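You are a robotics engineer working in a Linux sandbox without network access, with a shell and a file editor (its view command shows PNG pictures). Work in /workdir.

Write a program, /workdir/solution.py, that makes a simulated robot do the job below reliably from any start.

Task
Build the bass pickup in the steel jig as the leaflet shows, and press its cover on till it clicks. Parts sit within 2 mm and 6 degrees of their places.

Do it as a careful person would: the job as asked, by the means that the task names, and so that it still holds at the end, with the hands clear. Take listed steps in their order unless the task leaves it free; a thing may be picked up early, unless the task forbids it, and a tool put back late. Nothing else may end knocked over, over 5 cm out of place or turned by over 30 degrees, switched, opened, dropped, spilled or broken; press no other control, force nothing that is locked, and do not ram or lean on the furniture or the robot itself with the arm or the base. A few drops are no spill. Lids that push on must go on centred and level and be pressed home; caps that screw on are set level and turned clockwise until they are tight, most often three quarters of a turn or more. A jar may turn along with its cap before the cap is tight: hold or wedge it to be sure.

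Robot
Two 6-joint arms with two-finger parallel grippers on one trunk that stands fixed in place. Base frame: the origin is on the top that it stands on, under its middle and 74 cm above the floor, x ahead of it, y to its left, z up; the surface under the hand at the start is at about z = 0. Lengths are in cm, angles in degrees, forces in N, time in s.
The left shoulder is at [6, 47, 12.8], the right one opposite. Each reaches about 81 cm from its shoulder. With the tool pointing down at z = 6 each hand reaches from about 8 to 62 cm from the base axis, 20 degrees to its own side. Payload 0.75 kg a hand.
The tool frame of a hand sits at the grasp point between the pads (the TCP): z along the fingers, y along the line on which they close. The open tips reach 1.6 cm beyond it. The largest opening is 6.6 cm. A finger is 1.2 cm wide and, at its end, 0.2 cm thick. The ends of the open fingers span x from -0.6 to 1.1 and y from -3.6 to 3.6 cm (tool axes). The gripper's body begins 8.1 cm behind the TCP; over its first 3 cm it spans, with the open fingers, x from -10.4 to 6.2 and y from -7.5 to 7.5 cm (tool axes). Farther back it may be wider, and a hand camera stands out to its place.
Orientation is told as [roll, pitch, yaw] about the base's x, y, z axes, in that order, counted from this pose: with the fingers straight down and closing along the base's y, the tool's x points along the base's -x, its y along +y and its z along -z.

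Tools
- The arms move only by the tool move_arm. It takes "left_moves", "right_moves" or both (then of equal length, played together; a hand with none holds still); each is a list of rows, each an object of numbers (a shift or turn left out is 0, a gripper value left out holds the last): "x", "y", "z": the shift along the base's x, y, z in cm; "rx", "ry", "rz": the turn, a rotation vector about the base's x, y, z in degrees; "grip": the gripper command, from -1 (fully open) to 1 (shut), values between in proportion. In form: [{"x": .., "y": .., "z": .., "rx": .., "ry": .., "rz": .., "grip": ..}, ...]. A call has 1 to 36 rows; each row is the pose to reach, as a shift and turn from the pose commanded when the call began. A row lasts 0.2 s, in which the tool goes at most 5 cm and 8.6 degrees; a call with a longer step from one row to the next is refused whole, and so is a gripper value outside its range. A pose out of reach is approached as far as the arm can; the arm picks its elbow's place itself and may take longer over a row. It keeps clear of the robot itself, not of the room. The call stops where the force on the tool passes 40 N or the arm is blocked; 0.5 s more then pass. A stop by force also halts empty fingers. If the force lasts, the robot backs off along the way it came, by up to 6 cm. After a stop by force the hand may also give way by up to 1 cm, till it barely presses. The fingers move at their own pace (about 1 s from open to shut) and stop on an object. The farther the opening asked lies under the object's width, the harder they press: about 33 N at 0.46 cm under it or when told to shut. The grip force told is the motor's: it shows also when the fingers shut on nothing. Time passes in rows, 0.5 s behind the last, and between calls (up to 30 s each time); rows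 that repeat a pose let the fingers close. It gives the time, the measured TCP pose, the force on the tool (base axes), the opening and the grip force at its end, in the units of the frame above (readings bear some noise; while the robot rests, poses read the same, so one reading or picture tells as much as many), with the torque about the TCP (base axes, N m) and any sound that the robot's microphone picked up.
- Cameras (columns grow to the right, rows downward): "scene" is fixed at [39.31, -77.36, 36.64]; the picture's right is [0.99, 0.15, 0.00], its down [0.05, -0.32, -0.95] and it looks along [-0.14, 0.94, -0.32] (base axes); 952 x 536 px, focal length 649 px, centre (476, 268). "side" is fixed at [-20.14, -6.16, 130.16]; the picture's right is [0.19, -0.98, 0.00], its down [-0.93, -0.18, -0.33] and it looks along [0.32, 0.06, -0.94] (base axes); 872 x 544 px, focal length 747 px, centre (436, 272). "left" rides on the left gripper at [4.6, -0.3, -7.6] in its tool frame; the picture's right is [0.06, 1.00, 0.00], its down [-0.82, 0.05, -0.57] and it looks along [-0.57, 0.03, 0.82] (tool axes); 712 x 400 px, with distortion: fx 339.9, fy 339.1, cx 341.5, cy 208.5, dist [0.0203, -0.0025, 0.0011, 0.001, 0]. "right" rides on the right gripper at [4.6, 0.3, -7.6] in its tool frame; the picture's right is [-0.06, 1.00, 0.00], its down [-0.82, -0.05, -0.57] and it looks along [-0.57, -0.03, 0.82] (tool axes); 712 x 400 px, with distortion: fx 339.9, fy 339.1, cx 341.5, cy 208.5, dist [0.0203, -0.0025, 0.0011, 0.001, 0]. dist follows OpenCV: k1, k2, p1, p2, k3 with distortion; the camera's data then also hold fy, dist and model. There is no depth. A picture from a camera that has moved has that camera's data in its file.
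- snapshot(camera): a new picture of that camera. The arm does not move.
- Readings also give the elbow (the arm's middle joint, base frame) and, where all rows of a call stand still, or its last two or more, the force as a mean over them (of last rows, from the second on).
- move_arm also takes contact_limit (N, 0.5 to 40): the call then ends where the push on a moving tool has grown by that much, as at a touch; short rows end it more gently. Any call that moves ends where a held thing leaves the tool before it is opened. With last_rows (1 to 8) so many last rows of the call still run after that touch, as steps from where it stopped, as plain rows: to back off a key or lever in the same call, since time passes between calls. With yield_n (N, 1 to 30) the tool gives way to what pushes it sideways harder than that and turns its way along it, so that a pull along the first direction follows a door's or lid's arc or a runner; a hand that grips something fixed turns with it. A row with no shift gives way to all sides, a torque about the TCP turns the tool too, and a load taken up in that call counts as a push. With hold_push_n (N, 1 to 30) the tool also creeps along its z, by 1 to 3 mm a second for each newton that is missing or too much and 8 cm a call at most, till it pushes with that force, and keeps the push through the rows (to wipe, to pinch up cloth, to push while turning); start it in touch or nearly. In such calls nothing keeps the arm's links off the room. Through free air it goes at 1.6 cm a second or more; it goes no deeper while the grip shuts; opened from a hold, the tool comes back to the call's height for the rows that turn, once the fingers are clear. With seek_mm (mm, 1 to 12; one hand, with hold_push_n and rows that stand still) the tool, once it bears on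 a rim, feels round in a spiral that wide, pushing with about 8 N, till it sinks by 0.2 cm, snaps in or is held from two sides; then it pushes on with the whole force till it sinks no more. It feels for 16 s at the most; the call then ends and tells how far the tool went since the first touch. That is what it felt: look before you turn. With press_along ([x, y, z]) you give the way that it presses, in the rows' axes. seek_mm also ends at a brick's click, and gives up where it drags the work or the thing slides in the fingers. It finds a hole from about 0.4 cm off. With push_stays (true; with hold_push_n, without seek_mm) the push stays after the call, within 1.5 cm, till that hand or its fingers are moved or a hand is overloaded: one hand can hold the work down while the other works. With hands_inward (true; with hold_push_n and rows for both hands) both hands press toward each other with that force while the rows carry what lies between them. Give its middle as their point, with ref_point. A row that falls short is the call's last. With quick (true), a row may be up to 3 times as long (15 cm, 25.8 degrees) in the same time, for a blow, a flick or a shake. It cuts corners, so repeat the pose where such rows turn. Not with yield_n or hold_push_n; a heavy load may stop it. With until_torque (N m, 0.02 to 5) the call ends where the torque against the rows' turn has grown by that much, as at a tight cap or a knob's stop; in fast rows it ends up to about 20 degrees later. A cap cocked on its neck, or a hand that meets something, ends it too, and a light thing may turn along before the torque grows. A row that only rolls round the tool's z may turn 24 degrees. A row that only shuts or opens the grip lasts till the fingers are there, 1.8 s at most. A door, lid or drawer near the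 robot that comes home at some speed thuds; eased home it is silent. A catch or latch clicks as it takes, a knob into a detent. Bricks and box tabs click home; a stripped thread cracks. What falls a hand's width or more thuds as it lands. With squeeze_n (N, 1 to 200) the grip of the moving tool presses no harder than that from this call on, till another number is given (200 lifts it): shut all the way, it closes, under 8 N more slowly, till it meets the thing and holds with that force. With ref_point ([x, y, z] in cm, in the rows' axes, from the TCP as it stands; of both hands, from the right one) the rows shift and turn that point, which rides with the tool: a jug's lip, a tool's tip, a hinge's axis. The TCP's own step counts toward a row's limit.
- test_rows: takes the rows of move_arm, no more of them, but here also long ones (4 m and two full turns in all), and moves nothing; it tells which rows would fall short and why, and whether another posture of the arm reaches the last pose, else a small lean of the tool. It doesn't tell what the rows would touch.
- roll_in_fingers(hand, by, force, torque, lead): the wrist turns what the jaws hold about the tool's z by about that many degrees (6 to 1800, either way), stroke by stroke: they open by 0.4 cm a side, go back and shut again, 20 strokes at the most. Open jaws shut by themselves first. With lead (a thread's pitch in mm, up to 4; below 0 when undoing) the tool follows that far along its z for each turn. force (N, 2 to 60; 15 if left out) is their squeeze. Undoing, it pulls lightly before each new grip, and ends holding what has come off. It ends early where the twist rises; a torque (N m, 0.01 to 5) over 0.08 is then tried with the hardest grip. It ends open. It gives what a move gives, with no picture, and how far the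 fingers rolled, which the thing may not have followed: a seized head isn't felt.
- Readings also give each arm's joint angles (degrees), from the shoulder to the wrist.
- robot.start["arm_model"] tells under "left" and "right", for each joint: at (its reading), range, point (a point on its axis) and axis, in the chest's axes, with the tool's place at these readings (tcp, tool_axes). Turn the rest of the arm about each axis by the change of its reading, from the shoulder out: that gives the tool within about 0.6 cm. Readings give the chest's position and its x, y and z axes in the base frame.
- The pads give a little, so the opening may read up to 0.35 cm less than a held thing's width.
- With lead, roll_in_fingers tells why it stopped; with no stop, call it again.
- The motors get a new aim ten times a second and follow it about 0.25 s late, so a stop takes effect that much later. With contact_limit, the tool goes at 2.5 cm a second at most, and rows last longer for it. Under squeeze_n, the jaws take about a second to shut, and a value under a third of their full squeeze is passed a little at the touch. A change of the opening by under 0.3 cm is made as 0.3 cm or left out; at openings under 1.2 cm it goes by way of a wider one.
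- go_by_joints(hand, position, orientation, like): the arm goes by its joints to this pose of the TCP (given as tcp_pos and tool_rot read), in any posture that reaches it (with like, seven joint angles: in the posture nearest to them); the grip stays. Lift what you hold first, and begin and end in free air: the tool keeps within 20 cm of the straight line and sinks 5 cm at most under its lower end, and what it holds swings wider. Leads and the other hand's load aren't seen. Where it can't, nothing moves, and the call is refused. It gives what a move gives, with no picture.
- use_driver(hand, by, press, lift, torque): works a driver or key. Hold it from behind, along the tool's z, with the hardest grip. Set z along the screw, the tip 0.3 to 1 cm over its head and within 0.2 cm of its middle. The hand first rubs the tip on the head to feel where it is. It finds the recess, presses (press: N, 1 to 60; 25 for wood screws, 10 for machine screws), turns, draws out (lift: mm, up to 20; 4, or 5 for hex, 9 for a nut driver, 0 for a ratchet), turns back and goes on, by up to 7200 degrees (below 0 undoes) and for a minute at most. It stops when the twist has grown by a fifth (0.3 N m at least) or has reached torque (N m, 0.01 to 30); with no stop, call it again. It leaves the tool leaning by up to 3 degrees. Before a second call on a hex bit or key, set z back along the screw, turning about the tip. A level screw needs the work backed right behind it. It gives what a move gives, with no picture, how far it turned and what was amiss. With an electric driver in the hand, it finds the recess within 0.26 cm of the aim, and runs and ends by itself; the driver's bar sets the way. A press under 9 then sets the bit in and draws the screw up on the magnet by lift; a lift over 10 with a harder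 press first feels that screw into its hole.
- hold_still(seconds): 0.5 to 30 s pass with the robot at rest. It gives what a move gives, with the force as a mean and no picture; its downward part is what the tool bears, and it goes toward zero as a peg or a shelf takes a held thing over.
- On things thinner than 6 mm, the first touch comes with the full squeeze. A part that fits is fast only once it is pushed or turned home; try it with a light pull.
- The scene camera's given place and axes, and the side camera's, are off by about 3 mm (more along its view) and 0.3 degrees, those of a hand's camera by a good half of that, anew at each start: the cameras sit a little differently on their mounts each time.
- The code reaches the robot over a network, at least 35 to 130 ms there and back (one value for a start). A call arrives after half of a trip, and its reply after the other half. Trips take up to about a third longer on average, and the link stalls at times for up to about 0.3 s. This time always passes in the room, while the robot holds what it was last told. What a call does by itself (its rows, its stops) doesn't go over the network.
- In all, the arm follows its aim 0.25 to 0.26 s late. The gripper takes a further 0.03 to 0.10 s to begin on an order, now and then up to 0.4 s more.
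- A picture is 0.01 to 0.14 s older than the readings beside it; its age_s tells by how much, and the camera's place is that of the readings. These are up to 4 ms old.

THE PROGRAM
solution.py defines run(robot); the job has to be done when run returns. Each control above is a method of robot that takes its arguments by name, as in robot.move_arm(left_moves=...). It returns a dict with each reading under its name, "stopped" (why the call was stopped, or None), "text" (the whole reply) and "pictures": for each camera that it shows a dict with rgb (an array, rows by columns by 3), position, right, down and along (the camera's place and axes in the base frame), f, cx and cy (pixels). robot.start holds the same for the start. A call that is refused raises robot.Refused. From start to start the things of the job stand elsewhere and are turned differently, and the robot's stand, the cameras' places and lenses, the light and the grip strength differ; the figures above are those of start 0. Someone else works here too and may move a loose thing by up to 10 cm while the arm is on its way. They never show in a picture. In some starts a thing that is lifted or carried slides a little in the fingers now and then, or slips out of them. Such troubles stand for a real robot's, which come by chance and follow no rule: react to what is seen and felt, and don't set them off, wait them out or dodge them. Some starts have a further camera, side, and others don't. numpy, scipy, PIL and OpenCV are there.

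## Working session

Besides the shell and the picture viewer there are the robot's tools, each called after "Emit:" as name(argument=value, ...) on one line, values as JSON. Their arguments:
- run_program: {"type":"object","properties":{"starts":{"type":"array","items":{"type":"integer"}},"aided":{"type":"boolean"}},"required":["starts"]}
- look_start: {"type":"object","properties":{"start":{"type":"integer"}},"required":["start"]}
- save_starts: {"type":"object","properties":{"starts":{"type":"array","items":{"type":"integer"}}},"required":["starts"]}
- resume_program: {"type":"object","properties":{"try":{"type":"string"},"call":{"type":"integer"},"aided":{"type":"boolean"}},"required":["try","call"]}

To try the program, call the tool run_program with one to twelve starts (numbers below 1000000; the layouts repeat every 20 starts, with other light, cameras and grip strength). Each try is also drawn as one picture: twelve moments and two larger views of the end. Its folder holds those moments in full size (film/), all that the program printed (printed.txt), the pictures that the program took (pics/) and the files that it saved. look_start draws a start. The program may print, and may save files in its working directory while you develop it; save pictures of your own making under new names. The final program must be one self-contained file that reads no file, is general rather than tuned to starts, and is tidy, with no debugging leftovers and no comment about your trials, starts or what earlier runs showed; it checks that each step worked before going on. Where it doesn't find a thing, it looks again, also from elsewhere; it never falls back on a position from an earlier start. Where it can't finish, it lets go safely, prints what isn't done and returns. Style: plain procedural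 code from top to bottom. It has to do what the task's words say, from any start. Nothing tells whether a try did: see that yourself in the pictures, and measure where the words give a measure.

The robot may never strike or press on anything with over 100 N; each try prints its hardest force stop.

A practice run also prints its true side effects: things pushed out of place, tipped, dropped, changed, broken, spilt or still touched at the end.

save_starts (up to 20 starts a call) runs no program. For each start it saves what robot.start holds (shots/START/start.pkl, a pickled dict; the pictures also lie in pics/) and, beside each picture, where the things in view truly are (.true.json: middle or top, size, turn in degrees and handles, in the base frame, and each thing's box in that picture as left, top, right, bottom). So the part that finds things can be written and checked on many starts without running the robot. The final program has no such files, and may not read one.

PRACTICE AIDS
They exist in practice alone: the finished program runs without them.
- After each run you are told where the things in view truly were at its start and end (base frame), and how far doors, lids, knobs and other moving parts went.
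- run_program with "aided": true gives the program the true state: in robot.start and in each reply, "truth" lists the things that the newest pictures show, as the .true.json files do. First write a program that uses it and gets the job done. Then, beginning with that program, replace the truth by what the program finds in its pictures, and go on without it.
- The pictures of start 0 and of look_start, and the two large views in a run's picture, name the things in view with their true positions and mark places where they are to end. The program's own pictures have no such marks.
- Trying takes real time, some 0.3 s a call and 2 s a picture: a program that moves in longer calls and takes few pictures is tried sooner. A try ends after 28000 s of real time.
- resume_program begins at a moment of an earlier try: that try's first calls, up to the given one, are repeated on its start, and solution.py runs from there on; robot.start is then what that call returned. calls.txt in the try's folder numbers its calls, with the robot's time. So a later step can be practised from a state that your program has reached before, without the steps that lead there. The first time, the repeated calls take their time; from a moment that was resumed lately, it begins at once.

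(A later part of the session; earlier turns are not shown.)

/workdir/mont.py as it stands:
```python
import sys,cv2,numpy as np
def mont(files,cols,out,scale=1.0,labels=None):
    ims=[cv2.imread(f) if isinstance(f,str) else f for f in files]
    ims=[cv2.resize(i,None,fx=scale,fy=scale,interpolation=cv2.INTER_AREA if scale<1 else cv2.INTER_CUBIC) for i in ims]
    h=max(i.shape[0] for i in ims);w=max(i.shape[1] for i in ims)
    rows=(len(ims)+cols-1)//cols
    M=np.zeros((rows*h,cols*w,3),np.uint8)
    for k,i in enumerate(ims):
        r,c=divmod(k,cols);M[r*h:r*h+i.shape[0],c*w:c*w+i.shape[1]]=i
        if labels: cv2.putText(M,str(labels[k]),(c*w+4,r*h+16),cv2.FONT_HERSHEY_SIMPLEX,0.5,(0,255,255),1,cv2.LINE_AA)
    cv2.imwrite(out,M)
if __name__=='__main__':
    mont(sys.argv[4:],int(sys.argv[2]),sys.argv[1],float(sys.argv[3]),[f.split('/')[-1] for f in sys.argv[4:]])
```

```bash
cd /workdir; head -62 runs/004_start0/printed.txt | cut -c1-170 | sed 's/left //; s/\[0, 0, 0\] //; s/None.*//'
```

```text
/workdir/runs/004_start0 True
 right [ 30. -25.  20.] -> [30.24, -24.8, 19.96] [-0.6, 0.5, 0.2] [8.9, 8.5, 4.2] [42.5, -4.9, 0.0, 101.2, -0.1, 84.6, 42.3] 
 [30.  3. 10.] -> [30.02, 3.26, 10.66] [-0.4, -0.4, -0.1] [-1.8, 3.8, 2.8] [61.3, 30.0, 0.0, 69.9, -0.1, 79.5, 61.1] 
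still 0.5 -> [30.0, 3.18, 10.52] [-0.5, -0.4, -0.1] [-1.8, 5.2, 2.9] [61.3, 30.2, 0.0, 70.0, -0.1, 79.3, 61.2] 
still 0.5 -> [30.0, 3.18, 10.5] [-0.4, -0.4, -0.1] [-1.3, 4.3, 3.3] [61.3, 30.2, 0.0, 70.0, -0.1, 79.3, 61.2] 
still 1 -> [29.99, 3.17, 10.47] [-0.4, -0.4, -0.1] [-1.2, 4.4, 2.4] [61.4, 30.2, 0.0, 70.0, -0.1, 79.3, 61.2] 
still 2 -> [29.97, 3.17, 10.41] [-0.4, -0.4, -0.2] [-3.1, 4.3, 1.3] [61.4, 30.3, 0.0, 70.0, -0.1, 79.3, 61.2] 
still 4 -> [29.96, 3.15, 10.32] [-0.3, -0.4, -0.2] [-2.0, 4.3, 1.7] [61.4, 30.3, 0.0, 70.0, -0.1, 79.2, 61.2] 
ax2 [30.   3.  10.2] -> [29.94, 3.19, 10.31] [-0.2, -0.3, -0.2] [-6.1, 10.8, -3.1] [61.4, 30.4, 0.0, 70.0, -0.1, 79.4, 61.2] 
ax2 [30.   3.  10.4] -> [29.89, 3.24, 10.34] [0.0, -0.2, -0.2] [-6.6, 10.7, -3.0] [61.4, 30.4, 0.0, 69.9, -0.1, 79.7, 61.2] 
ax2 [30.   3.  10.6] -> [29.88, 3.29, 10.44] [0.2, -0.1, -0.2] [-5.4, 13.2, -3.8] [61.4, 30.4, 0.0, 69.7, -0.1, 80.1, 61.2] 
ax2 [30.   3.  10.8] -> [29.87, 3.31, 10.55] [0.3, 0.0, -0.2] [-5.8, 11.1, -4.5] [61.4, 30.4, 0.0, 69.5, -0.2, 80.4, 61.2] 
ax2 [30.  3. 11.] -> [29.85, 3.36, 10.62] [0.4, 0.0, -0.2] [-5.2, 10.3, -3.8] [61.4, 30.4, 0.0, 69.4, -0.2, 80.7, 61.2] 
ax2 [30.   3.  11.2] -> [29.87, 3.33, 10.71] [0.5, 0.0, -0.2] [-3.3, 8.6, -4.0] [61.4, 30.4, 0.0, 69.2, -0.2, 80.9, 61.2] 
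ax2 [30.   3.  11.4] -> [29.83, 3.35, 10.79] [0.5, 0.1, -0.2] [-5.2, 11.2, -5.0] [61.4, 30.4, 0.0, 69.0, -0.2, 81.1, 61.2] 
ax2 [30.   3.  11.6] -> [29.85, 3.34, 10.98] [0.6, 0.1, -0.2] [-5.4, 10.7, -4.9] [61.4, 30.4, 0.0, 68.7, -0.2, 81.5, 61.2] 
ax2 [30.   3.  11.8] -> [29.84, 3.31, 11.19] [0.6, 0.1, -0.2] [-4.3, 10.2, -4.3] [61.4, 30.4, 0.0, 68.3, -0.2, 82.0, 61.2] 
ax2 [30.  3. 12.] -> [29.86, 3.31, 11.39] [0.6, 0.1, -0.2] [-4.3, 9.2, -5.1] [61.4, 30.4, 0.0, 67.9, -0.2, 82.4, 61.2] 
ax2 [30.   3.  12.2] -> [29.84, 3.29, 11.55] [0.6, 0.1, -0.2] [-4.5, 9.2, -5.0] [61.5, 30.4, 0.0, 67.6, -0.2, 82.7, 61.2] 
ax2 [30.   3.  12.4] -> [29.84, 3.29, 11.68] [0.7, 0.1, -0.2] [-4.1, 9.8, -5.1] [61.5, 30.4, 0.0, 67.3, -0.2, 83.0, 61.2] 
ax2 [30.   3.  12.2] -> [29.85, 3.28, 11.7] [0.7, 0.1, -0.2] [-0.2, 2.0, -1.3] [61.5, 30.4, 0.0, 67.3, -0.2, 83.0, 61.2] 
ax2 [30.  3. 12.] -> [29.9, 3.19, 11.71] [0.4, 0.0, -0.2] [1.1, -2.8, 1.3] [61.5, 30.4, 0.0, 67.3, -0.2, 82.7, 61.2] 
ax2 [30.   3.  11.8] -> [29.95, 3.09, 11.7] [0.1, -0.2, -0.2] [3.7, -6.7, 3.0] [61.5, 30.4, 0.0, 67.3, -0.2, 82.4, 61.2] 
ax2 [30.   3.  11.6] -> [29.97, 3.1, 11.54] [0.1, -0.2, -0.2] [5.0, -7.8, 3.7] [61.5, 30.4, 0.0, 67.6, -0.2, 82.0, 61.2] 
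ax2 [30.   3.  11.4] -> [29.99, 3.06, 11.49] [0.0, -0.3, -0.2] [4.6, -6.4, 4.0] [61.5, 30.4, 0.0, 67.7, -0.2, 81.8, 61.3] 
ax2 [30.   3.  11.2] -> [29.93, 3.13, 11.25] [0.0, -0.2, -0.2] [1.9, -5.5, 3.3] [61.5, 30.4, 0.0, 68.2, -0.2, 81.4, 61.3] 
ax2 [30.  3. 11.] -> [29.97, 3.06, 11.15] [-0.1, -0.3, -0.2] [3.2, -6.7, 3.8] [61.5, 30.4, 0.0, 68.4, -0.2, 81.0, 61.3] 
ax2 [30.   3.  10.8] -> [29.91, 3.14, 10.86] [0.0, -0.2, -0.2] [3.9, -7.4, 4.1] [61.5, 30.4, 0.0, 68.9, -0.2, 80.6, 61.3] 
ax2 [30.   3.  10.6] -> [29.9, 3.13, 10.75] [-0.1, -0.3, -0.2] [3.9, -7.0, 3.7] [61.5, 30.4, 0.0, 69.1, -0.2, 80.3, 61.3] 
ax2 [30.   3.  10.4] -> [29.92, 3.09, 10.67] [-0.2, -0.4, -0.2] [3.0, -5.8, 3.5] [61.5, 30.4, 0.0, 69.3, -0.2, 80.0, 61.3] 
ax2 [30.   3.  10.2] -> [29.96, 3.06, 10.6] [-0.4, -0.5, -0.2] [2.9, -4.8, 4.2] [61.5, 30.4, 0.0, 69.4, -0.2, 79.7, 61.3] 
ax2 [30.  3. 10.] -> [29.94, 3.11, 10.36] [-0.3, -0.4, -0.2] [3.5, -5.5, 3.8] [61.5, 30.4, 0.0, 69.8, -0.2, 79.4, 61.3] 
ax2 [30.   3.   9.8] -> [29.93, 3.1, 10.22] [-0.4, -0.5, -0.2] [2.3, -5.0, 4.1] [61.5, 30.4, 0.0, 70.1, -0.2, 79.0, 61.3] 
ax2 [30.   3.   9.6] -> [29.94, 3.1, 10.11] [-0.4, -0.5, -0.2] [2.9, -4.2, 3.8] [61.5, 30.4, 0.0, 70.3, -0.2, 78.7, 61.3] 
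ax2 [30.   3.   9.4] -> [29.95, 3.07, 10.01] [-0.5, -0.5, -0.2] [2.2, -3.9, 3.9] [61.5, 30.4, 0.0, 70.5, -0.2, 78.5, 61.3] 
ax2 [30.   3.   9.2] -> [29.9, 3.15, 9.72] [-0.4, -0.5, -0.2] [3.3, -5.0, 2.5] [61.5, 30.5, 0.0, 71.0, -0.2, 78.0, 61.3] 
ax2 [30.  3.  9.] -> [29.93, 3.07, 9.66] [-0.6, -0.6, -0.2] [1.5, -3.1, 3.9] [61.5, 30.5, 0.0, 71.1, -0.2, 77.7, 61.3] 
ax2 [30.   3.   8.8] -> [29.89, 3.17, 9.41] [-0.5, -0.6, -0.2] [2.0, -3.4, 4.8] [61.5, 30.5, 0.0, 71.6, -0.2, 77.2, 61.3] 
ax2 [30.   3.   8.6] -> [29.91, 3.13, 9.38] [-0.6, -0.6, -0.2] [0.3, -2.3, 4.9] [61.5, 30.5, 0.0, 71.6, -0.2, 77.0, 61.3] 
ax2 [30.   3.   8.4] -> [29.94, 3.07, 9.21] [-0.7, -0.7, -0.2] [1.6, -2.1, 4.5] [61.5, 30.6, 0.0, 71.8, -0.2, 76.7, 61.3] 
ax2 [30.   3.   8.2] -> [29.91, 3.17, 8.94] [-0.6, -0.6, -0.2] [1.5, -2.5, 4.2] [61.5, 30.6, 0.0, 72.2, -0.2, 76.3, 61.3] 
ax2 [30.  3.  8.] -> [29.92, 3.09, 8.77] [-0.7, -0.7, -0.2] [2.2, -2.4, 5.2] [61.5, 30.7, 0.0, 72.4, -0.2, 75.9, 61.3] 
ax2 [30.   3.   7.8] -> [29.92, 3.07, 8.55] [-0.7, -0.6, -0.2] [0.8, -0.9, 3.7] [61.5, 30.9, 0.0, 72.5, -0.2, 75.7, 61.3] 
ax2 [30.   3.   7.6] -> [29.89, 3.11, 8.3] [-0.6, -0.6, -0.2] [1.6, -3.2, 5.3] [61.5, 30.9, 0.0, 72.9, -0.2, 75.3, 61.3] 
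ax2 [30.   3.   7.8] -> [29.88, 3.12, 8.25] [-0.6, -0.6, -0.2] [-2.7, 4.6, 2.1] [61.5, 31.0, 0.0, 72.9, -0.2, 75.3, 61.3] 
ax2 [30.  3.  8.] -> [29.86, 3.22, 8.25] [-0.3, -0.5, -0.2] [-5.3, 10.3, -1.7] [61.5, 31.0, 0.0, 72.9, -0.2, 75.6, 61.3] 
ax2 [30.   3.   8.2] -> [29.81, 3.31, 8.32] [-0.1, -0.3, -0.2] [-6.6, 11.2, -2.8] [61.5, 31.0, 0.0, 72.8, -0.2, 76.0, 61.3] 
ax2 [30.   3.   8.4] -> [29.78, 3.35, 8.33] [0.1, -0.2, -0.2] [-5.4, 11.6, -2.6] [61.5, 31.0, 0.0, 72.8, -0.2, 76.2, 61.3] 
ax2 [30.   3.   8.6] -> [29.8, 3.33, 8.49] [0.2, -0.2, -0.2] [-6.6, 11.9, -3.3] [61.5, 31.0, 0.0, 72.4, -0.2, 76.6, 61.3] 
ax2 [30.   3.   8.8] -> [29.78, 3.35, 8.54] [0.3, -0.1, -0.2] [-5.6, 10.7, -3.4] [61.5, 31.0, 0.0, 72.3, -0.2, 76.9, 61.3] 
ax2 [30.  3.  9.] -> [29.76, 3.37, 8.61] [0.3, -0.1, -0.2] [-2.0, 7.3, -2.1] [61.5, 31.0, 0.0, 72.1, -0.2, 77.1, 61.3] 
ax2 [30.   3.   9.2] -> [29.78, 3.32, 8.85] [0.4, -0.1, -0.2] [-6.2, 10.8, -4.8] [61.5, 31.0, 0.0, 71.7, -0.2, 77.6, 61.3] 
ax2 [30.   3.   9.4] -> [29.74, 3.37, 8.89] [0.6, 0.0, -0.2] [-4.4, 7.9, -4.1] [61.5, 31.0, 0.0, 71.6, -0.2, 77.8, 61.3] 
ax2 [30.   3.   9.6] -> [29.77, 3.36, 9.03] [0.6, 0.0, -0.2] [-4.6, 8.7, -4.5] [61.5, 31.0, 0.0, 71.3, -0.2, 78.2, 61.3] 
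ax2 [30.   3.   9.8] -> [29.78, 3.31, 9.29] [0.6, 0.0, -0.2] [-5.9, 8.9, -4.6] [61.5, 31.0, 0.0, 70.9, -0.2, 78.7, 61.3] 
ax2 [30.  3. 10.] -> [29.77, 3.32, 9.32] [0.6, 0.1, -0.2] [-1.9, 3.7, -2.5] [61.5, 31.0, 0.0, 70.8, -0.2, 78.8, 61.3] 
still 2 -> [29.78, 3.29, 9.37] [0.6, 0.0, -0.2] [-2.1, 1.7, -2.9] [61.5, 31.0, 0.0, 70.7, -0.2, 78.8, 61.3] 
ax0 [30.2  3.  10. ] -> [29.85, 3.24, 9.58] [0.5, 0.0, -0.2] [-6.1, 9.6, -5.4] [61.5, 31.0, 0.0, 70.3, -0.2, 79.1, 61.3] 
ax0 [30.4  3.  10. ] -> [30.01, 3.33, 9.6] [0.5, 0.0, -0.1] [-6.3, 10.3, -2.8] [61.3, 31.0, 0.0, 70.3, -0.2, 79.1, 61.2] 
ax0 [30.6  3.  10. ] -> [30.33, 3.25, 9.91] [0.1, -0.2, -0.1] [-7.2, 12.8, -3.4] [61.0, 31.0, 0.0, 69.7, -0.2, 79.3, 60.9] 
ax0 [30.8  3.  10. ] -> [30.47, 3.22, 10.04] [-0.1, -0.3, -0.1] [-8.3, 13.5, -3.9] [60.9, 31.0, 0.0, 69.4, -0.2, 79.4, 60.8] 
ax0 [31.  3. 10.] -> [30.72, 3.23, 10.34] [-0.3, -0.4, -0.2] [-8.1, 14.6, -2.8] [60.6, 31.0, 0.0, 68.8, -0.2, 79.7, 60.5] 
```

```bash
cd /workdir; cat > kin0.py <<'EOF'
import numpy as np,pickle
from scipy.spatial.transform import Rotation as Rot
from scipy.optimize import least_squares
R0=np.diag([-1.,1,-1])
def toolR(rpy): return Rot.from_euler('xyz',rpy,degrees=True).as_matrix()@R0
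def rx(a):c,s=np.cos(a),np.sin(a);return np.array([[1,0,0],[0,c,-s],[0,s,c]])
def ry(a):c,s=np.cos(a),np.sin(a);return np.array([[c,0,s],[0,1,0],[-s,0,c]])
def rz(a):c,s=np.cos(a),np.sin(a);return np.array([[c,-s,0],[s,c,0],[0,0,1]])
def fk(q,sg,P):
    L1,L2,L3,o1,o2,o3,z0,tx,ty=P
    q=np.radians(q)
    R=rz(sg*q[0]); p=np.array([6,-47*sg,z0])
    R=R@ry(q[1]+o1); p=p+R@[0,0,L1]
    R=R@ry(q[2]+o2); p=p+R@[0,0,L2]
    R=R@rz(sg*q[3])@ry(q[4]+o3)@rz(sg*q[5]); p=p+R@[tx,ty,L3]
    return p,R
if __name__=='__main__':
    D=[]
    for s in range(20):
        d=pickle.load(open(f'shots/{s}/start.pkl','rb'))
        for h,sg in (('left',-1),('right',1)):
            D.append((sg,np.delete(d[h+'_joint angles'],2),np.array(d[h+'_tcp_pos']),toolR(d[h+'_tool_rot'])))
    am,L=pickle.load(open('runs/004_start0/log.pkl','rb'))
    for t,h,p,R,d in L[::4]:
        D.append((-1 if h=='left' else 1,np.delete(d[h+'_joint angles'],2),np.array(d[h+'_tcp_pos']),toolR(d[h+'_tool_rot'])))
    def res(P):
        out=[]
        for sg,q,p,R in D:
            a,b=fk(q,sg,P); out+=list(a-p)+list(Rot.from_matrix(b@R.T).as_rotvec(degrees=True))
        return np.array(out)
    r=least_squares(res,[30.6,30,20,0.2,0,0,12.8,0,0]);print(r.x,np.degrees(r.x[3:6]),r.fun.reshape(-1,6).std(0),r.fun.reshape(-1,6).mean(0))
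EOF
python3 kin0.py
```

```text
[ 3.05755027e+01  3.00084578e+01  1.99193643e+01  1.95655943e-01
 -1.95983701e-01 -7.52407256e-05  1.27413586e+01 -6.76443057e-03
  4.49711166e-03] [ 1.12102598e+01 -1.12290389e+01 -4.31097603e-03] [0.02503298 0.02163692 0.02873712 0.05653405 0.04470752 0.06088317] [-1.73490159e-05 -1.73294276e-05  3.78695854e-15 -1.94651057e-02
  4.06350421e-02 -2.31165214e-02]
```

```bash
cd /workdir; cat > kin.py <<'EOF'
import numpy as np
from scipy.spatial.transform import Rotation as Rot
R0=np.diag([-1.,1,-1])
def toolR(rpy): return Rot.from_euler('xyz',rpy,degrees=True).as_matrix()@R0
def rx(a):c,s=np.cos(a),np.sin(a);return np.array([[1,0,0],[0,c,-s],[0,s,c]])
def ry(a):c,s=np.cos(a),np.sin(a);return np.array([[c,0,s],[0,1,0],[-s,0,c]])
def rz(a):c,s=np.cos(a),np.sin(a);return np.array([[c,-s,0],[s,c,0],[0,0,1]])
L1,L2,L3,O1,Z0=30.594,30.0,19.92,np.arctan(0.2),12.73
SG={'left':-1,'right':1}
def pose(R,p):
    T=np.eye(4);T[:3,:3]=R;T[:3,3]=p;return T
def fk(h,q):
    sg=SG[h];q=np.radians(q)
    R=rz(sg*q[0]); p=np.array([6,-47*sg,Z0])
    R=R@ry(q[1]+O1); p=p+R@[0,0,L1]
    R=R@ry(q[2]-O1); p=p+R@[0,0,L2]
    R=R@rz(sg*q[3])@ry(q[4])@rz(sg*q[5]); p=p+R@[0,0,L3]
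    return pose(R,p)
def ik(h,T):
    sg=SG[h];w=T[:3,3]-L3*T[:3,2]-[6,-47*sg,Z0]
    a=np.arctan2(w[1],w[0]);r=np.hypot(w[0],w[1]);d=np.hypot(r,w[2])
    e=np.arccos(np.clip((d*d-L1*L1-L2*L2)/(2*L1*L2),-1,1))
    s=np.arctan2(r,w[2])-np.arctan2(L2*np.sin(e),L1+L2*np.cos(e))
    M=(rz(a)@ry(s+e)).T@T[:3,:3]
    q3=np.arctan2(M[1,2],M[0,2]);q4=np.arccos(M[2,2]);q5=np.arctan2(M[2,1],-M[2,0])
    return np.degrees([sg*a,s-O1,e+O1,sg*q3,q4,sg*q5])
def readT(r,h): return pose(toolR(r[h+'_tool_rot']),r[h+'_tcp_pos'])
EOF
cat > plot.py <<'EOF'
import cv2,numpy as np
COL=[(200,0,0),(0,0,220),(0,150,0),(0,150,200),(180,0,180),(0,0,0)]
def plot(series,W=900,H=200,title='',x=None,dots=False):
    im=np.full((H,W,3),255,np.uint8)
    series=[np.array(s,float) for s in series]
    lo=min(np.nanmin(s) for s in series);hi=max(np.nanmax(s) for s in series)+1e-9
    for v in np.linspace(lo,hi,5):
        y=int(H-10-(v-lo)/(hi-lo)*(H-25));cv2.line(im,(45,y),(W,y),(225,225,225),1);cv2.putText(im,'%.2f'%v,(0,y+4),0,0.35,(0,0,0),1,cv2.LINE_AA)
    for k,s in enumerate(series):
        xs=np.arange(len(s)) if x is None else np.array(x,float)
        X=50+(xs-xs.min())/(np.ptp(xs)+1e-9)*(W-60)
        P=np.c_[X,H-10-(s-lo)/(hi-lo)*(H-25)]
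        P=P[np.isfinite(P).all(1)].astype(np.int32)
        if not dots: cv2.polylines(im,[P],False,COL[k%6],1,cv2.LINE_AA)
        for p in P: cv2.circle(im,tuple(p),1+dots,COL[k%6],-1)
    cv2.putText(im,title+('' if x is None else '  x:%.2f..%.2f'%(min(x),max(x))),(55,12),0,0.45,(0,0,0),1,cv2.LINE_AA)
    return im
EOF
python3 -c "
from kin import *;from plot import *;import pickle
am,L=pickle.load(open('runs/004_start0/log.pkl','rb'))
L=L[1:]
C=np.array([ik(h,pose(R,p)) for t,h,p,R,d in L]);Q=np.array([ik(h,readT(d,h)) for t,h,p,R,d in L]);J=np.array([np.delete(d[h+'_joint angles'],2) for t,h,p,R,d in L])
print((Q-J).mean(0),(Q-J).std(0))
cv2.imwrite('tmp/a.png',np.vstack([np.hstack([plot([C[:,j],Q[:,j]],title='j%d'%j),plot([C[:,j]-Q[:,j]],title='cmd-q')]) for j in range(6)]))
"
```

```text
[ 0.00849133 -0.10597668  0.09795966 -0.05651325 -0.010948    0.05862476] [0.03082432 0.04289045 0.05635575 0.03675573 0.05629129 0.04148189]
```

View /workdir/tmp/a.png

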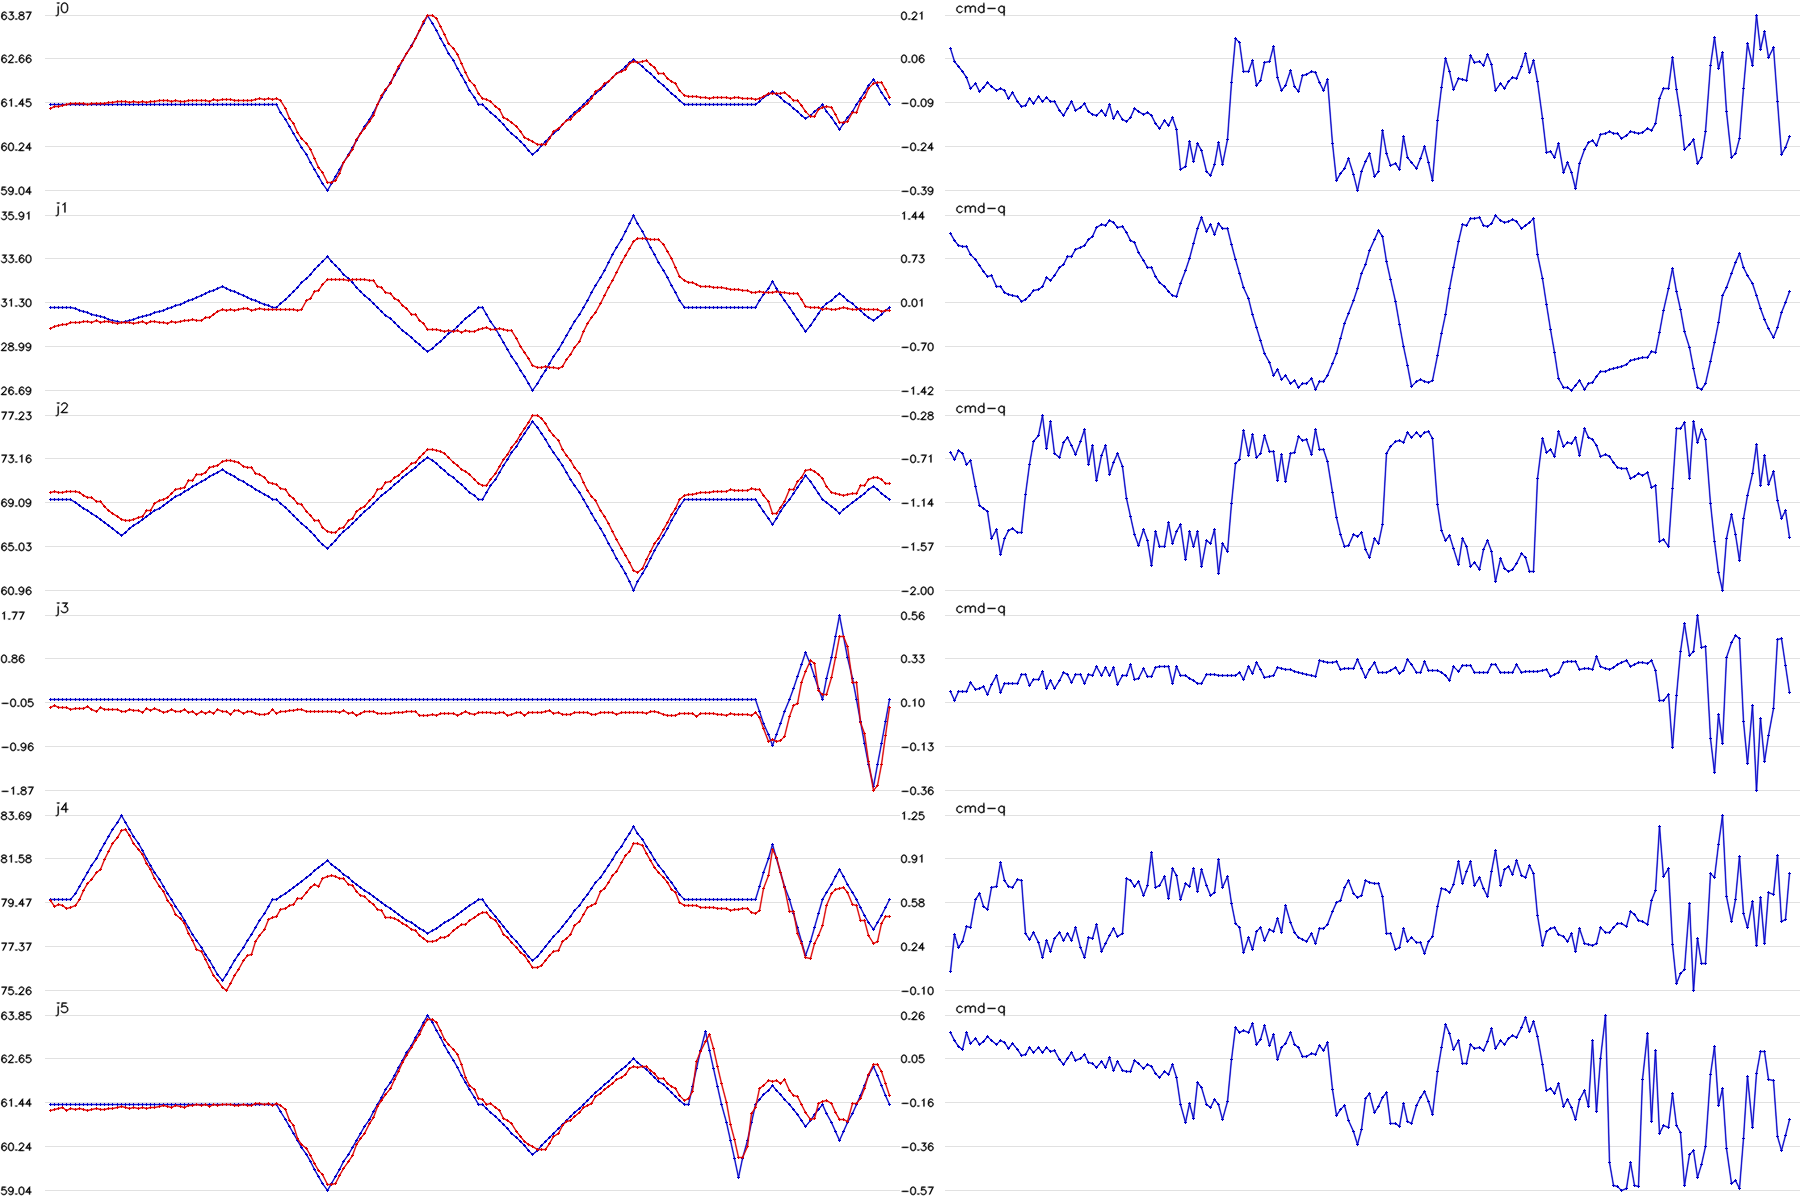

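```bash
cd /workdir; cat > dev.py <<'EOF'
from kin import *
import pickle,time
S={}
def init(robot):
    S['r']=robot;s=robot.start;S['last']=s;S['log']=[];S['moves']=[]
    S['cmd']={h:readT(s,h) for h in SG}
    S['mount']={}
    for h,y in (('left',-1),('right',1)):
        S['mount'][h]=mount(h)
def mount(h):
    y=-1 if h=='left' else 1
    r=np.array([-0.0594*y,0.9982,0.0]);a=np.array([-0.5735,-0.0341*y,0.8185]);a/=np.linalg.norm(a);r-=a*(a@r);r/=np.linalg.norm(r)
    return pose(np.c_[r,np.cross(a,r),a],[4.6,0.3*y,-7.6])
def rows_to(T0,Ts,grip=None):
    rows=[]
    for T in Ts:
        r=dict(zip(('x','y','z','rx','ry','rz'),map(float,list(T[:3,3]-T0[:3,3])+list(Rot.from_matrix(T[:3,:3]@T0[:3,:3].T).as_rotvec(degrees=True)))))
        if grip is not None:r['grip']=grip
        rows.append(r)
    return rows
def play(h,Ts,grip=None,**kw):
    for i in range(0,len(Ts),36):
        r=S['r'].move_arm(**{h+'_moves':rows_to(S['cmd'][h],Ts[i:i+36],grip)},**kw)
        S['cmd'][h]=Ts[i:i+36][-1];S['last']=r
        S['moves'].append((h,S['cmd'][h],{k:v for k,v in r.items() if k not in('pictures','truth')}))
        if r['stopped']: print('STOPPED',r['stopped'],r['text'][:300])
    return r
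def goj(h,T,grip=None,hold=1,**kw):
    q0=ik(h,S['cmd'][h]);q1=ik(h,T);n=1
    while True:
        Ts=[fk(h,q0+(q1-q0)*i/n) for i in range(n+1)]
        if all(np.linalg.norm(a[:3,3]-b[:3,3])<4 and np.degrees(Rot.from_matrix(a[:3,:3]@b[:3,:3].T).magnitude())<8.3 for a,b in zip(Ts,Ts[1:])):break
        n+=1
    return play(h,Ts[1:]+[T]*hold,grip,**kw)
def go(h,T,grip=None,hold=1,step=3,**kw):
    T0=S['cmd'][h];d=T[:3,3]-T0[:3,3];rv=Rot.from_matrix(T[:3,:3]@T0[:3,:3].T).as_rotvec()
    n=int(max(1,np.ceil(np.linalg.norm(d)/step),np.ceil(np.degrees(np.linalg.norm(rv))/8)))
    Ts=[pose(Rot.from_rotvec(rv*i/n).as_matrix()@T0[:3,:3],T0[:3,3]+d*i/n) for i in range(1,n+1)]
    return play(h,Ts+[T]*hold,grip,**kw)
def P(p,yaw=0,pitch=0,roll=0): return pose(rz(np.radians(yaw))@ry(np.radians(pitch))@rx(np.radians(roll))@R0,p)
def snap(c,tag=''):
    r=S['r'].snapshot(camera=c)
    S['log'].append(dict(tag=tag,cam=c,pic=r['pictures'][c],read={k:v for k,v in S['last'].items() if k not in('pictures','truth')},truth=r.get('truth'),cmd={h:S['cmd'][h].copy() for h in SG}))
    return r['pictures'][c]
def save(): pickle.dump((S['log'],S['moves']),open('log.pkl','wb'))
def lookat(h,c,dist,yaw,pitch,roll=0,row=120):
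    T=P([0,0,0],yaw,pitch,roll);C=T@S['mount'][h]
    d=C[:3,:3]@np.array([0,(row-208)/340,1]);d/=np.linalg.norm(d)
    T[:3,3]=np.array(c)-d*dist-C[:3,3]
    return T
def ok(h,T):
    q=ik(h,T)
    return abs(q[5])<170 and abs(q[3])<120 and 15<q[4]<123 and q[1]<68 and 5<q[2]<170
EOF
cat > solution.py <<'EOF'
import sys;sys.path.insert(0,'/workdir')
from dev import *
def run(robot):
    init(robot)
    tr={}
    for t in robot.start['truth']: tr.setdefault(t['name'],[]).append(np.array(t['centre']))
    print(tr)
    J=np.array([25,8,2.]) if robot.start['left_tcp_pos'][1]>20 else np.array([15,3,2.])
    goj('right',P([20,-30,22]));goj('left',P([20,25,22]))
    rng=np.random.default_rng(0)
    def orbit(h,c,tag,views):
        for v in views:
            T=lookat(h,c,*v)
            if not ok(h,T) or T[2,3]<6.3: print('skip',tag,v,ik(h,T).round(),T[2,3]);continue
            goj(h,T,hold=2);snap(h,tag)
    for h,sg in (('left',-1),('right',1)):
        views=[(d,sg*y,p,r,150) for y,lst in ((0,[(22,0,0),(17,20,0),(20,10,20),(20,10,-20)]),(45,[(18,0,0),(24,20,0)]),(90,[(22,0,0),(17,0,0),(14,0,0),(28,0,0),(20,25,0),(20,-15,0),(20,10,20),(20,10,-20)]),(0,[(22,0,0)]),(-45,[(18,0,0)]),(-90,[(22,0,0),(17,0,0),(14,0,0),(20,25,0),(20,10,15)]),(0,[(22,0,0)])) for d,p,r in lst]
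        orbit(h,J,'jig',views)
        goj(h,P([20,-sg*30,22]))
    views=[(d,y,p,0,100) for y in (-135,-90,-45,0,45,90) for d,p in ((13.5,-15),(13,20))]
    if J[0]==15:
        todo=[('left',tr['base plate'][0],'plate'),('left',[9.5,23.5,2],'bar')]
    else:
        todo=[('left',[30,28.5,1.8],'coil'),('right',[33,-12.5,2.8],'cover'),('right',[24,-19,2],'pole')]
    for h,c,tag in todo:
        goj(h,P([c[0],c[1],16]))
        orbit(h,c,tag,[(d,-y*SG[h],p,r,row) for d,y,p,r,row in views if not(p<0 and abs(y)>100)])
        goj(h,P([c[0],c[1],16]))
    save()
EOF
```

```text
(no output)
```

Emit:
run_program(starts=[15,16], aided=true)

```text
start 15: the program crashed; ended at 79 s after 72 calls; force stops 0; side effects: none; picture: runs/005_start15/film.png
truly, at the start (base frame, cm): base plate middle [35.6, 19.5, 1.7], turned -178.0 degrees; ferrite bar middle [17.2, 28.5, 2.0], turned -90.0 degrees; wound coil middle [36.1, 33.2, 1.6], turned 107.0 degrees; ferrite bar middle [21.8, 28.5, 2.0], turned -90.0 degrees; wound coil middle [30.0, 28.5, 1.6], turned -90.0 degrees; pole piece middle [33.2, -21.8, 0.9], turned -102.0 degrees; pole piece middle [17.1, -26.5, 0.9], turned -83.0 degrees; pole piece middle [12.4, -24.7, 0.9], turned 170.0 degrees; pole piece middle [13.2, -14.6, 0.5], turned -94.0 degrees; pole piece middle [38.6, -10.0, 1.8], turned 34.0 degrees; pole piece middle [23.0, -20.7, 1.8], turned -18.0 degrees; pole piece middle [26.8, -18.6, 1.8], turned -30.0 degrees; pole piece middle [14.6, -5.2, 1.8], turned 166.0 degrees; pickup cover middle [33.0, -12.5, 2.1], turned -90.0 degrees; pole board middle [27.0, -12.5, 0.7], turned -90.0 degrees; leaflet middle [52.5, 8.0, 13.3], turned -90.0 degrees
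truly, at the end (base frame, cm): base plate middle [35.6, 19.5, 1.7], turned -178.0 degrees; ferrite bar middle [17.2, 28.5, 2.0], turned -90.0 degrees; wound coil middle [36.1, 33.2, 1.6], turned 107.0 degrees; ferrite bar middle [21.8, 28.5, 2.0], turned -90.0 degrees; wound coil middle [30.0, 28.5, 1.6], turned -90.0 degrees; pole piece middle [33.2, -21.8, 0.9], turned -102.0 degrees; pole piece middle [17.1, -26.5, 0.9], turned -83.0 degrees; pole piece middle [12.4, -24.7, 0.9], turned 170.0 degrees; pole piece middle [13.2, -14.6, 0.5], turned -94.0 degrees; pole piece middle [38.6, -10.0, 1.8], turned 34.0 degrees; pole piece middle [23.0, -20.7, 1.8], turned -18.0 degrees; pole piece middle [26.8, -18.6, 1.8], turned -30.0 degrees; pole piece middle [14.6, -5.2, 1.8], turned 166.0 degrees; pickup cover middle [33.0, -12.5, 2.1], turned -90.0 degrees; steel pickup jig middle [25.0, 8.0, 1.0], turned -90.0 degrees; pole board middle [27.0, -12.5, 0.7], turned -90.0 degrees
{'base plate': [array([35.6, 19.5,  1.7])], 'ferrite bar': [array([17.2, 28.5,  2. ]), array([21.8, 28.5,  2. ])], 'wound coil': [array([36.1, 33.2,  1.6]), array([30. , 28.5,  1.6])], 'pole piece': [array([ 33.2, -21.8,   0.9]), array([ 17.1, -26.5,   0.9]), array([ 12.4, -24.7,   0.9]), array([ 13.2, -14.6,   0.5]), array([ 38.6, -10. ,   1.8]), array([ 23. , -20.7,   1.8]), array([ 26.8, -18.6,   1.8]), array([14.6, -5.2,  1.8])], 'pickup cover': [array([ 33. , -12.5,   2.1])], 'pole board': [array([ 27. , -12.5,   0.7])], 'leaflet': [array([52.5,  8. , 13.3])]}
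skip jig (20, 0, 10, -20, 150) [ 73.  64.  11.   4. 127.  73.] 12.30530796499384
skip jig (24, 45, 20, 0, 150) [ 69.  59.  11.  10. 128.  29.] 17.172936733351314
skip jig (20, 90, 25, 0, 150) [ 74.  63.  11.  -9. 129. -20.] 13.161181249859583
skip jig (20, 90, 10, 20, 150) [ 62.  63.  11.  16. 123. -19.] 12.445943228812574
Traceback (most recent call last):
  File "solution.py", line 18, in run
    orbit(h,J,'jig',views)
    ~~~~~^^^^^^^^^^^^^^^^^
  File "solution.py", line 15, in orbit
    goj(h,T,hold=2);snap(h,tag)
    ~~~^^^^^^^^^^^^
  File "/workdir/dev.py", line 34, in goj
    return play(h,Ts[1:]+[T]*hold,grip,**kw)
  File "/workdir/dev.py", line 23, in play
    r=S['r'].move_arm(**{h+'_moves':rows_to(S['cmd'][h],Ts[i:i+36],grip)},**kw)
Refused: row 7 steps farther than a row can; nothing moved

start 16: the program ran to its end; ended at 117 s after 100 calls; force stops 0; side effects: none; picture: runs/005_start16/film.png
truly, at the start (base frame, cm): base plate middle [25.8, 23.5, 1.8], turned -90.0 degrees; ferrite bar middle [7.2, 23.5, 2.0], turned -90.0 degrees; wound coil middle [30.1, 30.8, 1.5], turned -179.0 degrees; ferrite bar middle [11.8, 23.5, 2.0], turned -90.0 degrees; wound coil middle [18.6, 15.4, 1.6], turned -14.0 degrees; pole piece middle [14.2, -16.6, 1.8], turned -174.0 degrees; pole piece middle [10.0, -32.4, 0.9], turned -32.0 degrees; pole piece middle [2.1, -25.6, 0.9], turned 45.0 degrees; pole piece middle [5.8, -28.7, 0.9], turned 153.0 degrees; pole piece middle [17.9, -13.2, 1.8], turned -151.0 degrees; pole piece middle [17.1, -9.1, 1.8], turned -98.0 degrees; pole piece middle [25.2, -22.4, 1.8], turned -103.0 degrees; pole piece middle [28.2, -22.3, 1.8], turned -157.0 degrees; pickup cover middle [23.6, -15.2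, 2.1], turned -87.0 degrees; leaflet middle [42.7, 3.3, 13.3], turned -90.0 degrees; steel pickup jig middle [15.0, 3.0, 1.0], turned -90.0 degrees
truly, at the end (base frame, cm): base plate middle [25.8, 23.5, 1.8], turned -90.0 degrees; ferrite bar middle [7.2, 23.5, 2.0], turned -90.0 degrees; wound coil middle [30.1, 30.8, 1.5], turned -179.0 degrees; ferrite bar middle [11.8, 23.5, 2.0], turned -90.0 degrees; wound coil middle [18.6, 15.4, 1.6], turned -14.0 degrees; pole piece middle [14.2, -16.6, 1.8], turned -174.0 degrees; pole piece middle [10.0, -32.4, 0.9], turned -32.0 degrees; pole piece middle [2.1, -25.6, 0.9], turned 45.0 degrees; pole piece middle [5.8, -28.7, 0.9], turned 153.0 degrees; pole piece middle [17.9, -13.2, 1.8], turned -151.0 degrees; pole piece middle [17.1, -9.1, 1.8], turned -98.0 degrees; pole piece middle [25.2, -22.4, 1.8], turned -103.0 degrees; pole piece middle [28.2, -22.3, 1.8], turned -157.0 degrees; pickup cover middle [23.6, -15.2, 2.1], turned -87.0 degrees; coil board middle [17.0, 23.5, 0.8], turned -90.0 degrees; pole board middle [17.6, -15.5, 0.7], turned -87.0 degrees
{'base plate': [array([25.8, 23.5,  1.8])], 'ferrite bar': [array([ 7.2, 23.5,  2. ]), array([11.8, 23.5,  2. ])], 'wound coil': [array([30.1, 30.8,  1.5]), array([18.6, 15.4,  1.6])], 'pole piece': [array([ 14.2, -16.6,   1.8]), array([ 10. , -32.4,   0.9]), array([  2.1, -25.6,   0.9]), array([  5.8, -28.7,   0.9]), array([ 17.9, -13.2,   1.8]), array([17.1, -9.1,  1.8]), array([ 25.2, -22.4,   1.8]), array([ 28.2, -22.3,   1.8])], 'pickup cover': [array([ 23.6, -15.2,   2.1])], 'leaflet': [array([42.7,  3.3, 13.3])], 'steel pickup jig': [array([15.,  3.,  1.])]}
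skip jig (20, 0, 10, -20, 150) [ 81.  62.  11.   8. 128.  82.] 12.30530796499384
skip jig (24, 45, 20, 0, 150) [ 76.  56.  11.  13. 129.  38.] 17.172936733351314
skip jig (20, 90, 25, 0, 150) [ 82.  62.  11.  -5. 132. -11.] 13.161181249859583
skip jig (22, -90, 0, 0, 150) [ 80.  47.  32.   0. 101. 170.] 14.2759152492254
skip jig (17, -90, 0, 0, 150) [ 80.  39.  56.   0.  85. 170.] 9.758661783492355
skip jig (14, -90, 0, 0, 150) [ 80.  37.  65.   0.  78. 170.] 7.048309704052528
skip jig (20, -90, 10, 15, 150) [  88.   28.   72.  -16.   71. -176.] 12.699300956188193
skip plate (13, -135, 20, 0, 100) [ 66.   5. 121. -21.  64. -58.] 6.069753904480418
skip plate (13, -90, 20, 0, 100) [ 59.  13. 109. -11.  76. -27.] 6.069753904480418
skip plate (13, -45, 20, 0, 100) [ 49.  16. 105.   1.  80.   3.] 6.069753904480418
skip plate (13, 0, 20, 0, 100) [ 39.  12. 111.  13.  74.  34.] 6.069753904480418
skip plate (13, 45, 20, 0, 100) [ 33.   2. 124.  23.  60.  65.] 6.069753904480418
skip plate (13, 90, 20, 0, 100) [ 36. -10. 138.  24.  42. 109.] 6.069753904480418
skip bar (13, -135, 20, 0, 100) [ 96.  -0. 126. -13.  70. -33.] 6.269753904480417
skip bar (13, -90, 20, 0, 100) [ 84.   4. 121.  -2.  75.  -5.] 6.269753904480417
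skip bar (13, -45, 20, 0, 100) [ 72.   2. 123.   9.  73.  22.] 6.269753904480417
skip bar (13, 0, 20, 0, 100) [ 62.  -6. 133.  20.  64.  51.] 6.269753904480417
skip bar (13, 45, 20, 0, 100) [ 60. -19. 146.  25.  51.  89.] 6.269753904480417
skip bar (13.5, 90, -15, 0, 100) [ 83.  -3. 126.  -2.  72. 174.] 7.244360005316543
skip bar (13, 90, 20, 0, 100) [ 77. -31. 154.   8.  37. 161.] 6.269753904480417
```

```bash
cd /workdir; python3 - <<'EOF'
import re
s=open('dev.py').read()
s=s.replace("""    for i in range(0,len(Ts),36):
        r=S['r'].move_arm(**{h+'_moves':rows_to(S['cmd'][h],Ts[i:i+36],grip)},**kw)
        S['cmd'][h]=Ts[i:i+36][-1];S['last']=r
""","""    while Ts:
        n=1
        while n<min(36,len(Ts)) and np.degrees(Rot.from_matrix(Ts[n][:3,:3]@S['cmd'][h][:3,:3].T).magnitude())<110: n+=1
        r=S['r'].move_arm(**{h+'_moves':rows_to(S['cmd'][h],Ts[:n],grip)},**kw)
        S['cmd'][h]=Ts[n-1];S['last']=r;Ts=Ts[n:]
""").replace("<8.3 for","<7.2 for")
open('dev.py','w').write(s)
s=open('solution.py').read()
s=s.replace("T[2,3]<6.3","T[2,3]<5.5").replace("    for h,sg in (('left',-1),('right',1)):","    for h,sg in (('left',-1),('right',1)) if J[0]!=15 else ():").replace("((13.5,-15),(13,20))","(((13.5,-15),(13,20)) if J[0]!=15 else ((13,20),))")
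open('solution.py','w').write(s)
EOF
```

```text
(no output)
```

Emit:
run_program(starts=[15,16], aided=true)

```text
start 15: the program crashed; ended at 82 s after 72 calls; force stops 0; side effects: none; picture: runs/006_start15/film.png
truly, at the start (base frame, cm): base plate middle [35.6, 19.5, 1.7], turned -178.0 degrees; ferrite bar middle [17.2, 28.5, 2.0], turned -90.0 degrees; wound coil middle [36.1, 33.2, 1.6], turned 107.0 degrees; ferrite bar middle [21.8, 28.5, 2.0], turned -90.0 degrees; wound coil middle [30.0, 28.5, 1.6], turned -90.0 degrees; pole piece middle [33.2, -21.8, 0.9], turned -102.0 degrees; pole piece middle [17.1, -26.5, 0.9], turned -83.0 degrees; pole piece middle [12.4, -24.7, 0.9], turned 170.0 degrees; pole piece middle [13.2, -14.6, 0.5], turned -94.0 degrees; pole piece middle [38.6, -10.0, 1.8], turned 34.0 degrees; pole piece middle [23.0, -20.7, 1.8], turned -18.0 degrees; pole piece middle [26.8, -18.6, 1.8], turned -30.0 degrees; pole piece middle [14.6, -5.2, 1.8], turned 166.0 degrees; pickup cover middle [33.0, -12.5, 2.1], turned -90.0 degrees; pole board middle [27.0, -12.5, 0.7], turned -90.0 degrees; leaflet middle [52.5, 8.0, 13.3], turned -90.0 degrees
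truly, at the end (base frame, cm): base plate middle [35.6, 19.5, 1.7], turned -178.0 degrees; ferrite bar middle [17.2, 28.5, 2.0], turned -90.0 degrees; wound coil middle [36.1, 33.2, 1.6], turned 107.0 degrees; ferrite bar middle [21.8, 28.5, 2.0], turned -90.0 degrees; wound coil middle [30.0, 28.5, 1.6], turned -90.0 degrees; pole piece middle [33.2, -21.8, 0.9], turned -102.0 degrees; pole piece middle [17.1, -26.5, 0.9], turned -83.0 degrees; pole piece middle [12.4, -24.7, 0.9], turned 170.0 degrees; pole piece middle [13.2, -14.6, 0.5], turned -94.0 degrees; pole piece middle [38.6, -10.0, 1.8], turned 34.0 degrees; pole piece middle [23.0, -20.7, 1.8], turned -18.0 degrees; pole piece middle [26.8, -18.6, 1.8], turned -30.0 degrees; pole piece middle [14.6, -5.2, 1.8], turned 166.0 degrees; pickup cover middle [33.0, -12.5, 2.1], turned -90.0 degrees; steel pickup jig middle [25.0, 8.0, 1.0], turned -90.0 degrees; pole board middle [27.0, -12.5, 0.7], turned -90.0 degrees
{'base plate': [array([35.6, 19.5,  1.7])], 'ferrite bar': [array([17.2, 28.5,  2. ]), array([21.8, 28.5,  2. ])], 'wound coil': [array([36.1, 33.2,  1.6]), array([30. , 28.5,  1.6])], 'pole piece': [array([ 33.2, -21.8,   0.9]), array([ 17.1, -26.5,   0.9]), array([ 12.4, -24.7,   0.9]), array([ 13.2, -14.6,   0.5]), array([ 38.6, -10. ,   1.8]), array([ 23. , -20.7,   1.8]), array([ 26.8, -18.6,   1.8]), array([14.6, -5.2,  1.8])], 'pickup cover': [array([ 33. , -12.5,   2.1])], 'pole board': [array([ 27. , -12.5,   0.7])], 'leaflet': [array([52.5,  8. , 13.3])]}
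skip jig (20, 0, 10, -20, 150) [ 73.  64.  11.   4. 127.  73.] 12.30530796499384
skip jig (24, 45, 20, 0, 150) [ 69.  59.  11.  10. 128.  29.] 17.172936733351314
skip jig (20, 90, 25, 0, 150) [ 74.  63.  11.  -9. 129. -20.] 13.161181249859583
skip jig (20, 90, 10, 20, 150) [ 62.  63.  11.  16. 123. -19.] 12.445943228812574
Traceback (most recent call last):
  File "solution.py", line 18, in run
    orbit(h,J,'jig',views)
    ~~~~~^^^^^^^^^^^^^^^^^
  File "solution.py", line 15, in orbit
    goj(h,T,hold=2);snap(h,tag)
    ~~~^^^^^^^^^^^^
  File "/workdir/dev.py", line 36, in goj
    return play(h,Ts[1:]+[T]*hold,grip,**kw)
  File "/workdir/dev.py", line 25, in play
    r=S['r'].move_arm(**{h+'_moves':rows_to(S['cmd'][h],Ts[:n],grip)},**kw)
Refused: row 8 steps farther than a row can; nothing moved

start 16: the program ran to its end; ended at 44 s after 32 calls; force stops 0; side effects: none; picture: runs/006_start16/film.png
truly, at the start (base frame, cm): base plate middle [25.8, 23.5, 1.8], turned -90.0 degrees; ferrite bar middle [7.2, 23.5, 2.0], turned -90.0 degrees; wound coil middle [30.1, 30.8, 1.5], turned -179.0 degrees; ferrite bar middle [11.8, 23.5, 2.0], turned -90.0 degrees; wound coil middle [18.6, 15.4, 1.6], turned -14.0 degrees; pole piece middle [14.2, -16.6, 1.8], turned -174.0 degrees; pole piece middle [10.0, -32.4, 0.9], turned -32.0 degrees; pole piece middle [2.1, -25.6, 0.9], turned 45.0 degrees; pole piece middle [5.8, -28.7, 0.9], turned 153.0 degrees; pole piece middle [17.9, -13.2, 1.8], turned -151.0 degrees; pole piece middle [17.1, -9.1, 1.8], turned -98.0 degrees; pole piece middle [25.2, -22.4, 1.8], turned -103.0 degrees; pole piece middle [28.2, -22.3, 1.8], turned -157.0 degrees; pickup cover middle [23.6, -15.2, 2.1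], turned -87.0 degrees; leaflet middle [42.7, 3.3, 13.3], turned -90.0 degrees; steel pickup jig middle [15.0, 3.0, 1.0], turned -90.0 degrees
truly, at the end (base frame, cm): base plate middle [25.8, 23.5, 1.8], turned -90.0 degrees; ferrite bar middle [7.2, 23.5, 2.0], turned -90.0 degrees; wound coil middle [30.1, 30.8, 1.5], turned -179.0 degrees; ferrite bar middle [11.8, 23.5, 2.0], turned -90.0 degrees; wound coil middle [18.6, 15.4, 1.6], turned -14.0 degrees; pole piece middle [14.2, -16.6, 1.8], turned -174.0 degrees; pole piece middle [10.0, -32.4, 0.9], turned -32.0 degrees; pole piece middle [2.1, -25.6, 0.9], turned 45.0 degrees; pole piece middle [5.8, -28.7, 0.9], turned 153.0 degrees; pole piece middle [17.9, -13.2, 1.8], turned -151.0 degrees; pole piece middle [17.1, -9.1, 1.8], turned -98.0 degrees; pole piece middle [25.2, -22.4, 1.8], turned -103.0 degrees; pole piece middle [28.2, -22.3, 1.8], turned -157.0 degrees; pickup cover middle [23.6, -15.2, 2.1], turned -87.0 degrees; coil board middle [17.0, 23.5, 0.8], turned -90.0 degrees; pole board middle [17.6, -15.5, 0.7], turned -87.0 degrees
{'base plate': [array([25.8, 23.5,  1.8])], 'ferrite bar': [array([ 7.2, 23.5,  2. ]), array([11.8, 23.5,  2. ])], 'wound coil': [array([30.1, 30.8,  1.5]), array([18.6, 15.4,  1.6])], 'pole piece': [array([ 14.2, -16.6,   1.8]), array([ 10. , -32.4,   0.9]), array([  2.1, -25.6,   0.9]), array([  5.8, -28.7,   0.9]), array([ 17.9, -13.2,   1.8]), array([17.1, -9.1,  1.8]), array([ 25.2, -22.4,   1.8]), array([ 28.2, -22.3,   1.8])], 'pickup cover': [array([ 23.6, -15.2,   2.1])], 'leaflet': [array([42.7,  3.3, 13.3])], 'steel pickup jig': [array([15.,  3.,  1.])]}
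```

```bash
cd /workdir; sed -i 's/5<q\[2\]<170/20<q[2]<170/' dev.py; sed -i "s/print('skip',tag,v,ik(h,T).round(),T\[2,3\]);continue/continue/; s/^    print(tr)//" solution.py; cd runs/005_start16/pics; ls *.png | wc -l; python3 - <<'EOF'
import pickle,sys
sys.path.insert(0,'/workdir')
from mont import mont
L,M=pickle.load(open('../log.pkl','rb'))
L2,M=pickle.load(open('../../006_start16/log.pkl','rb'))
ims=[l['pic']['rgb'][0:230,170:520,::-1] for l in L+L2 if l['tag']=='plate']
mont(ims,3,'/workdir/tmp/a.png',1.8,list(range(len(ims))))
EOF
```

```text
50
```

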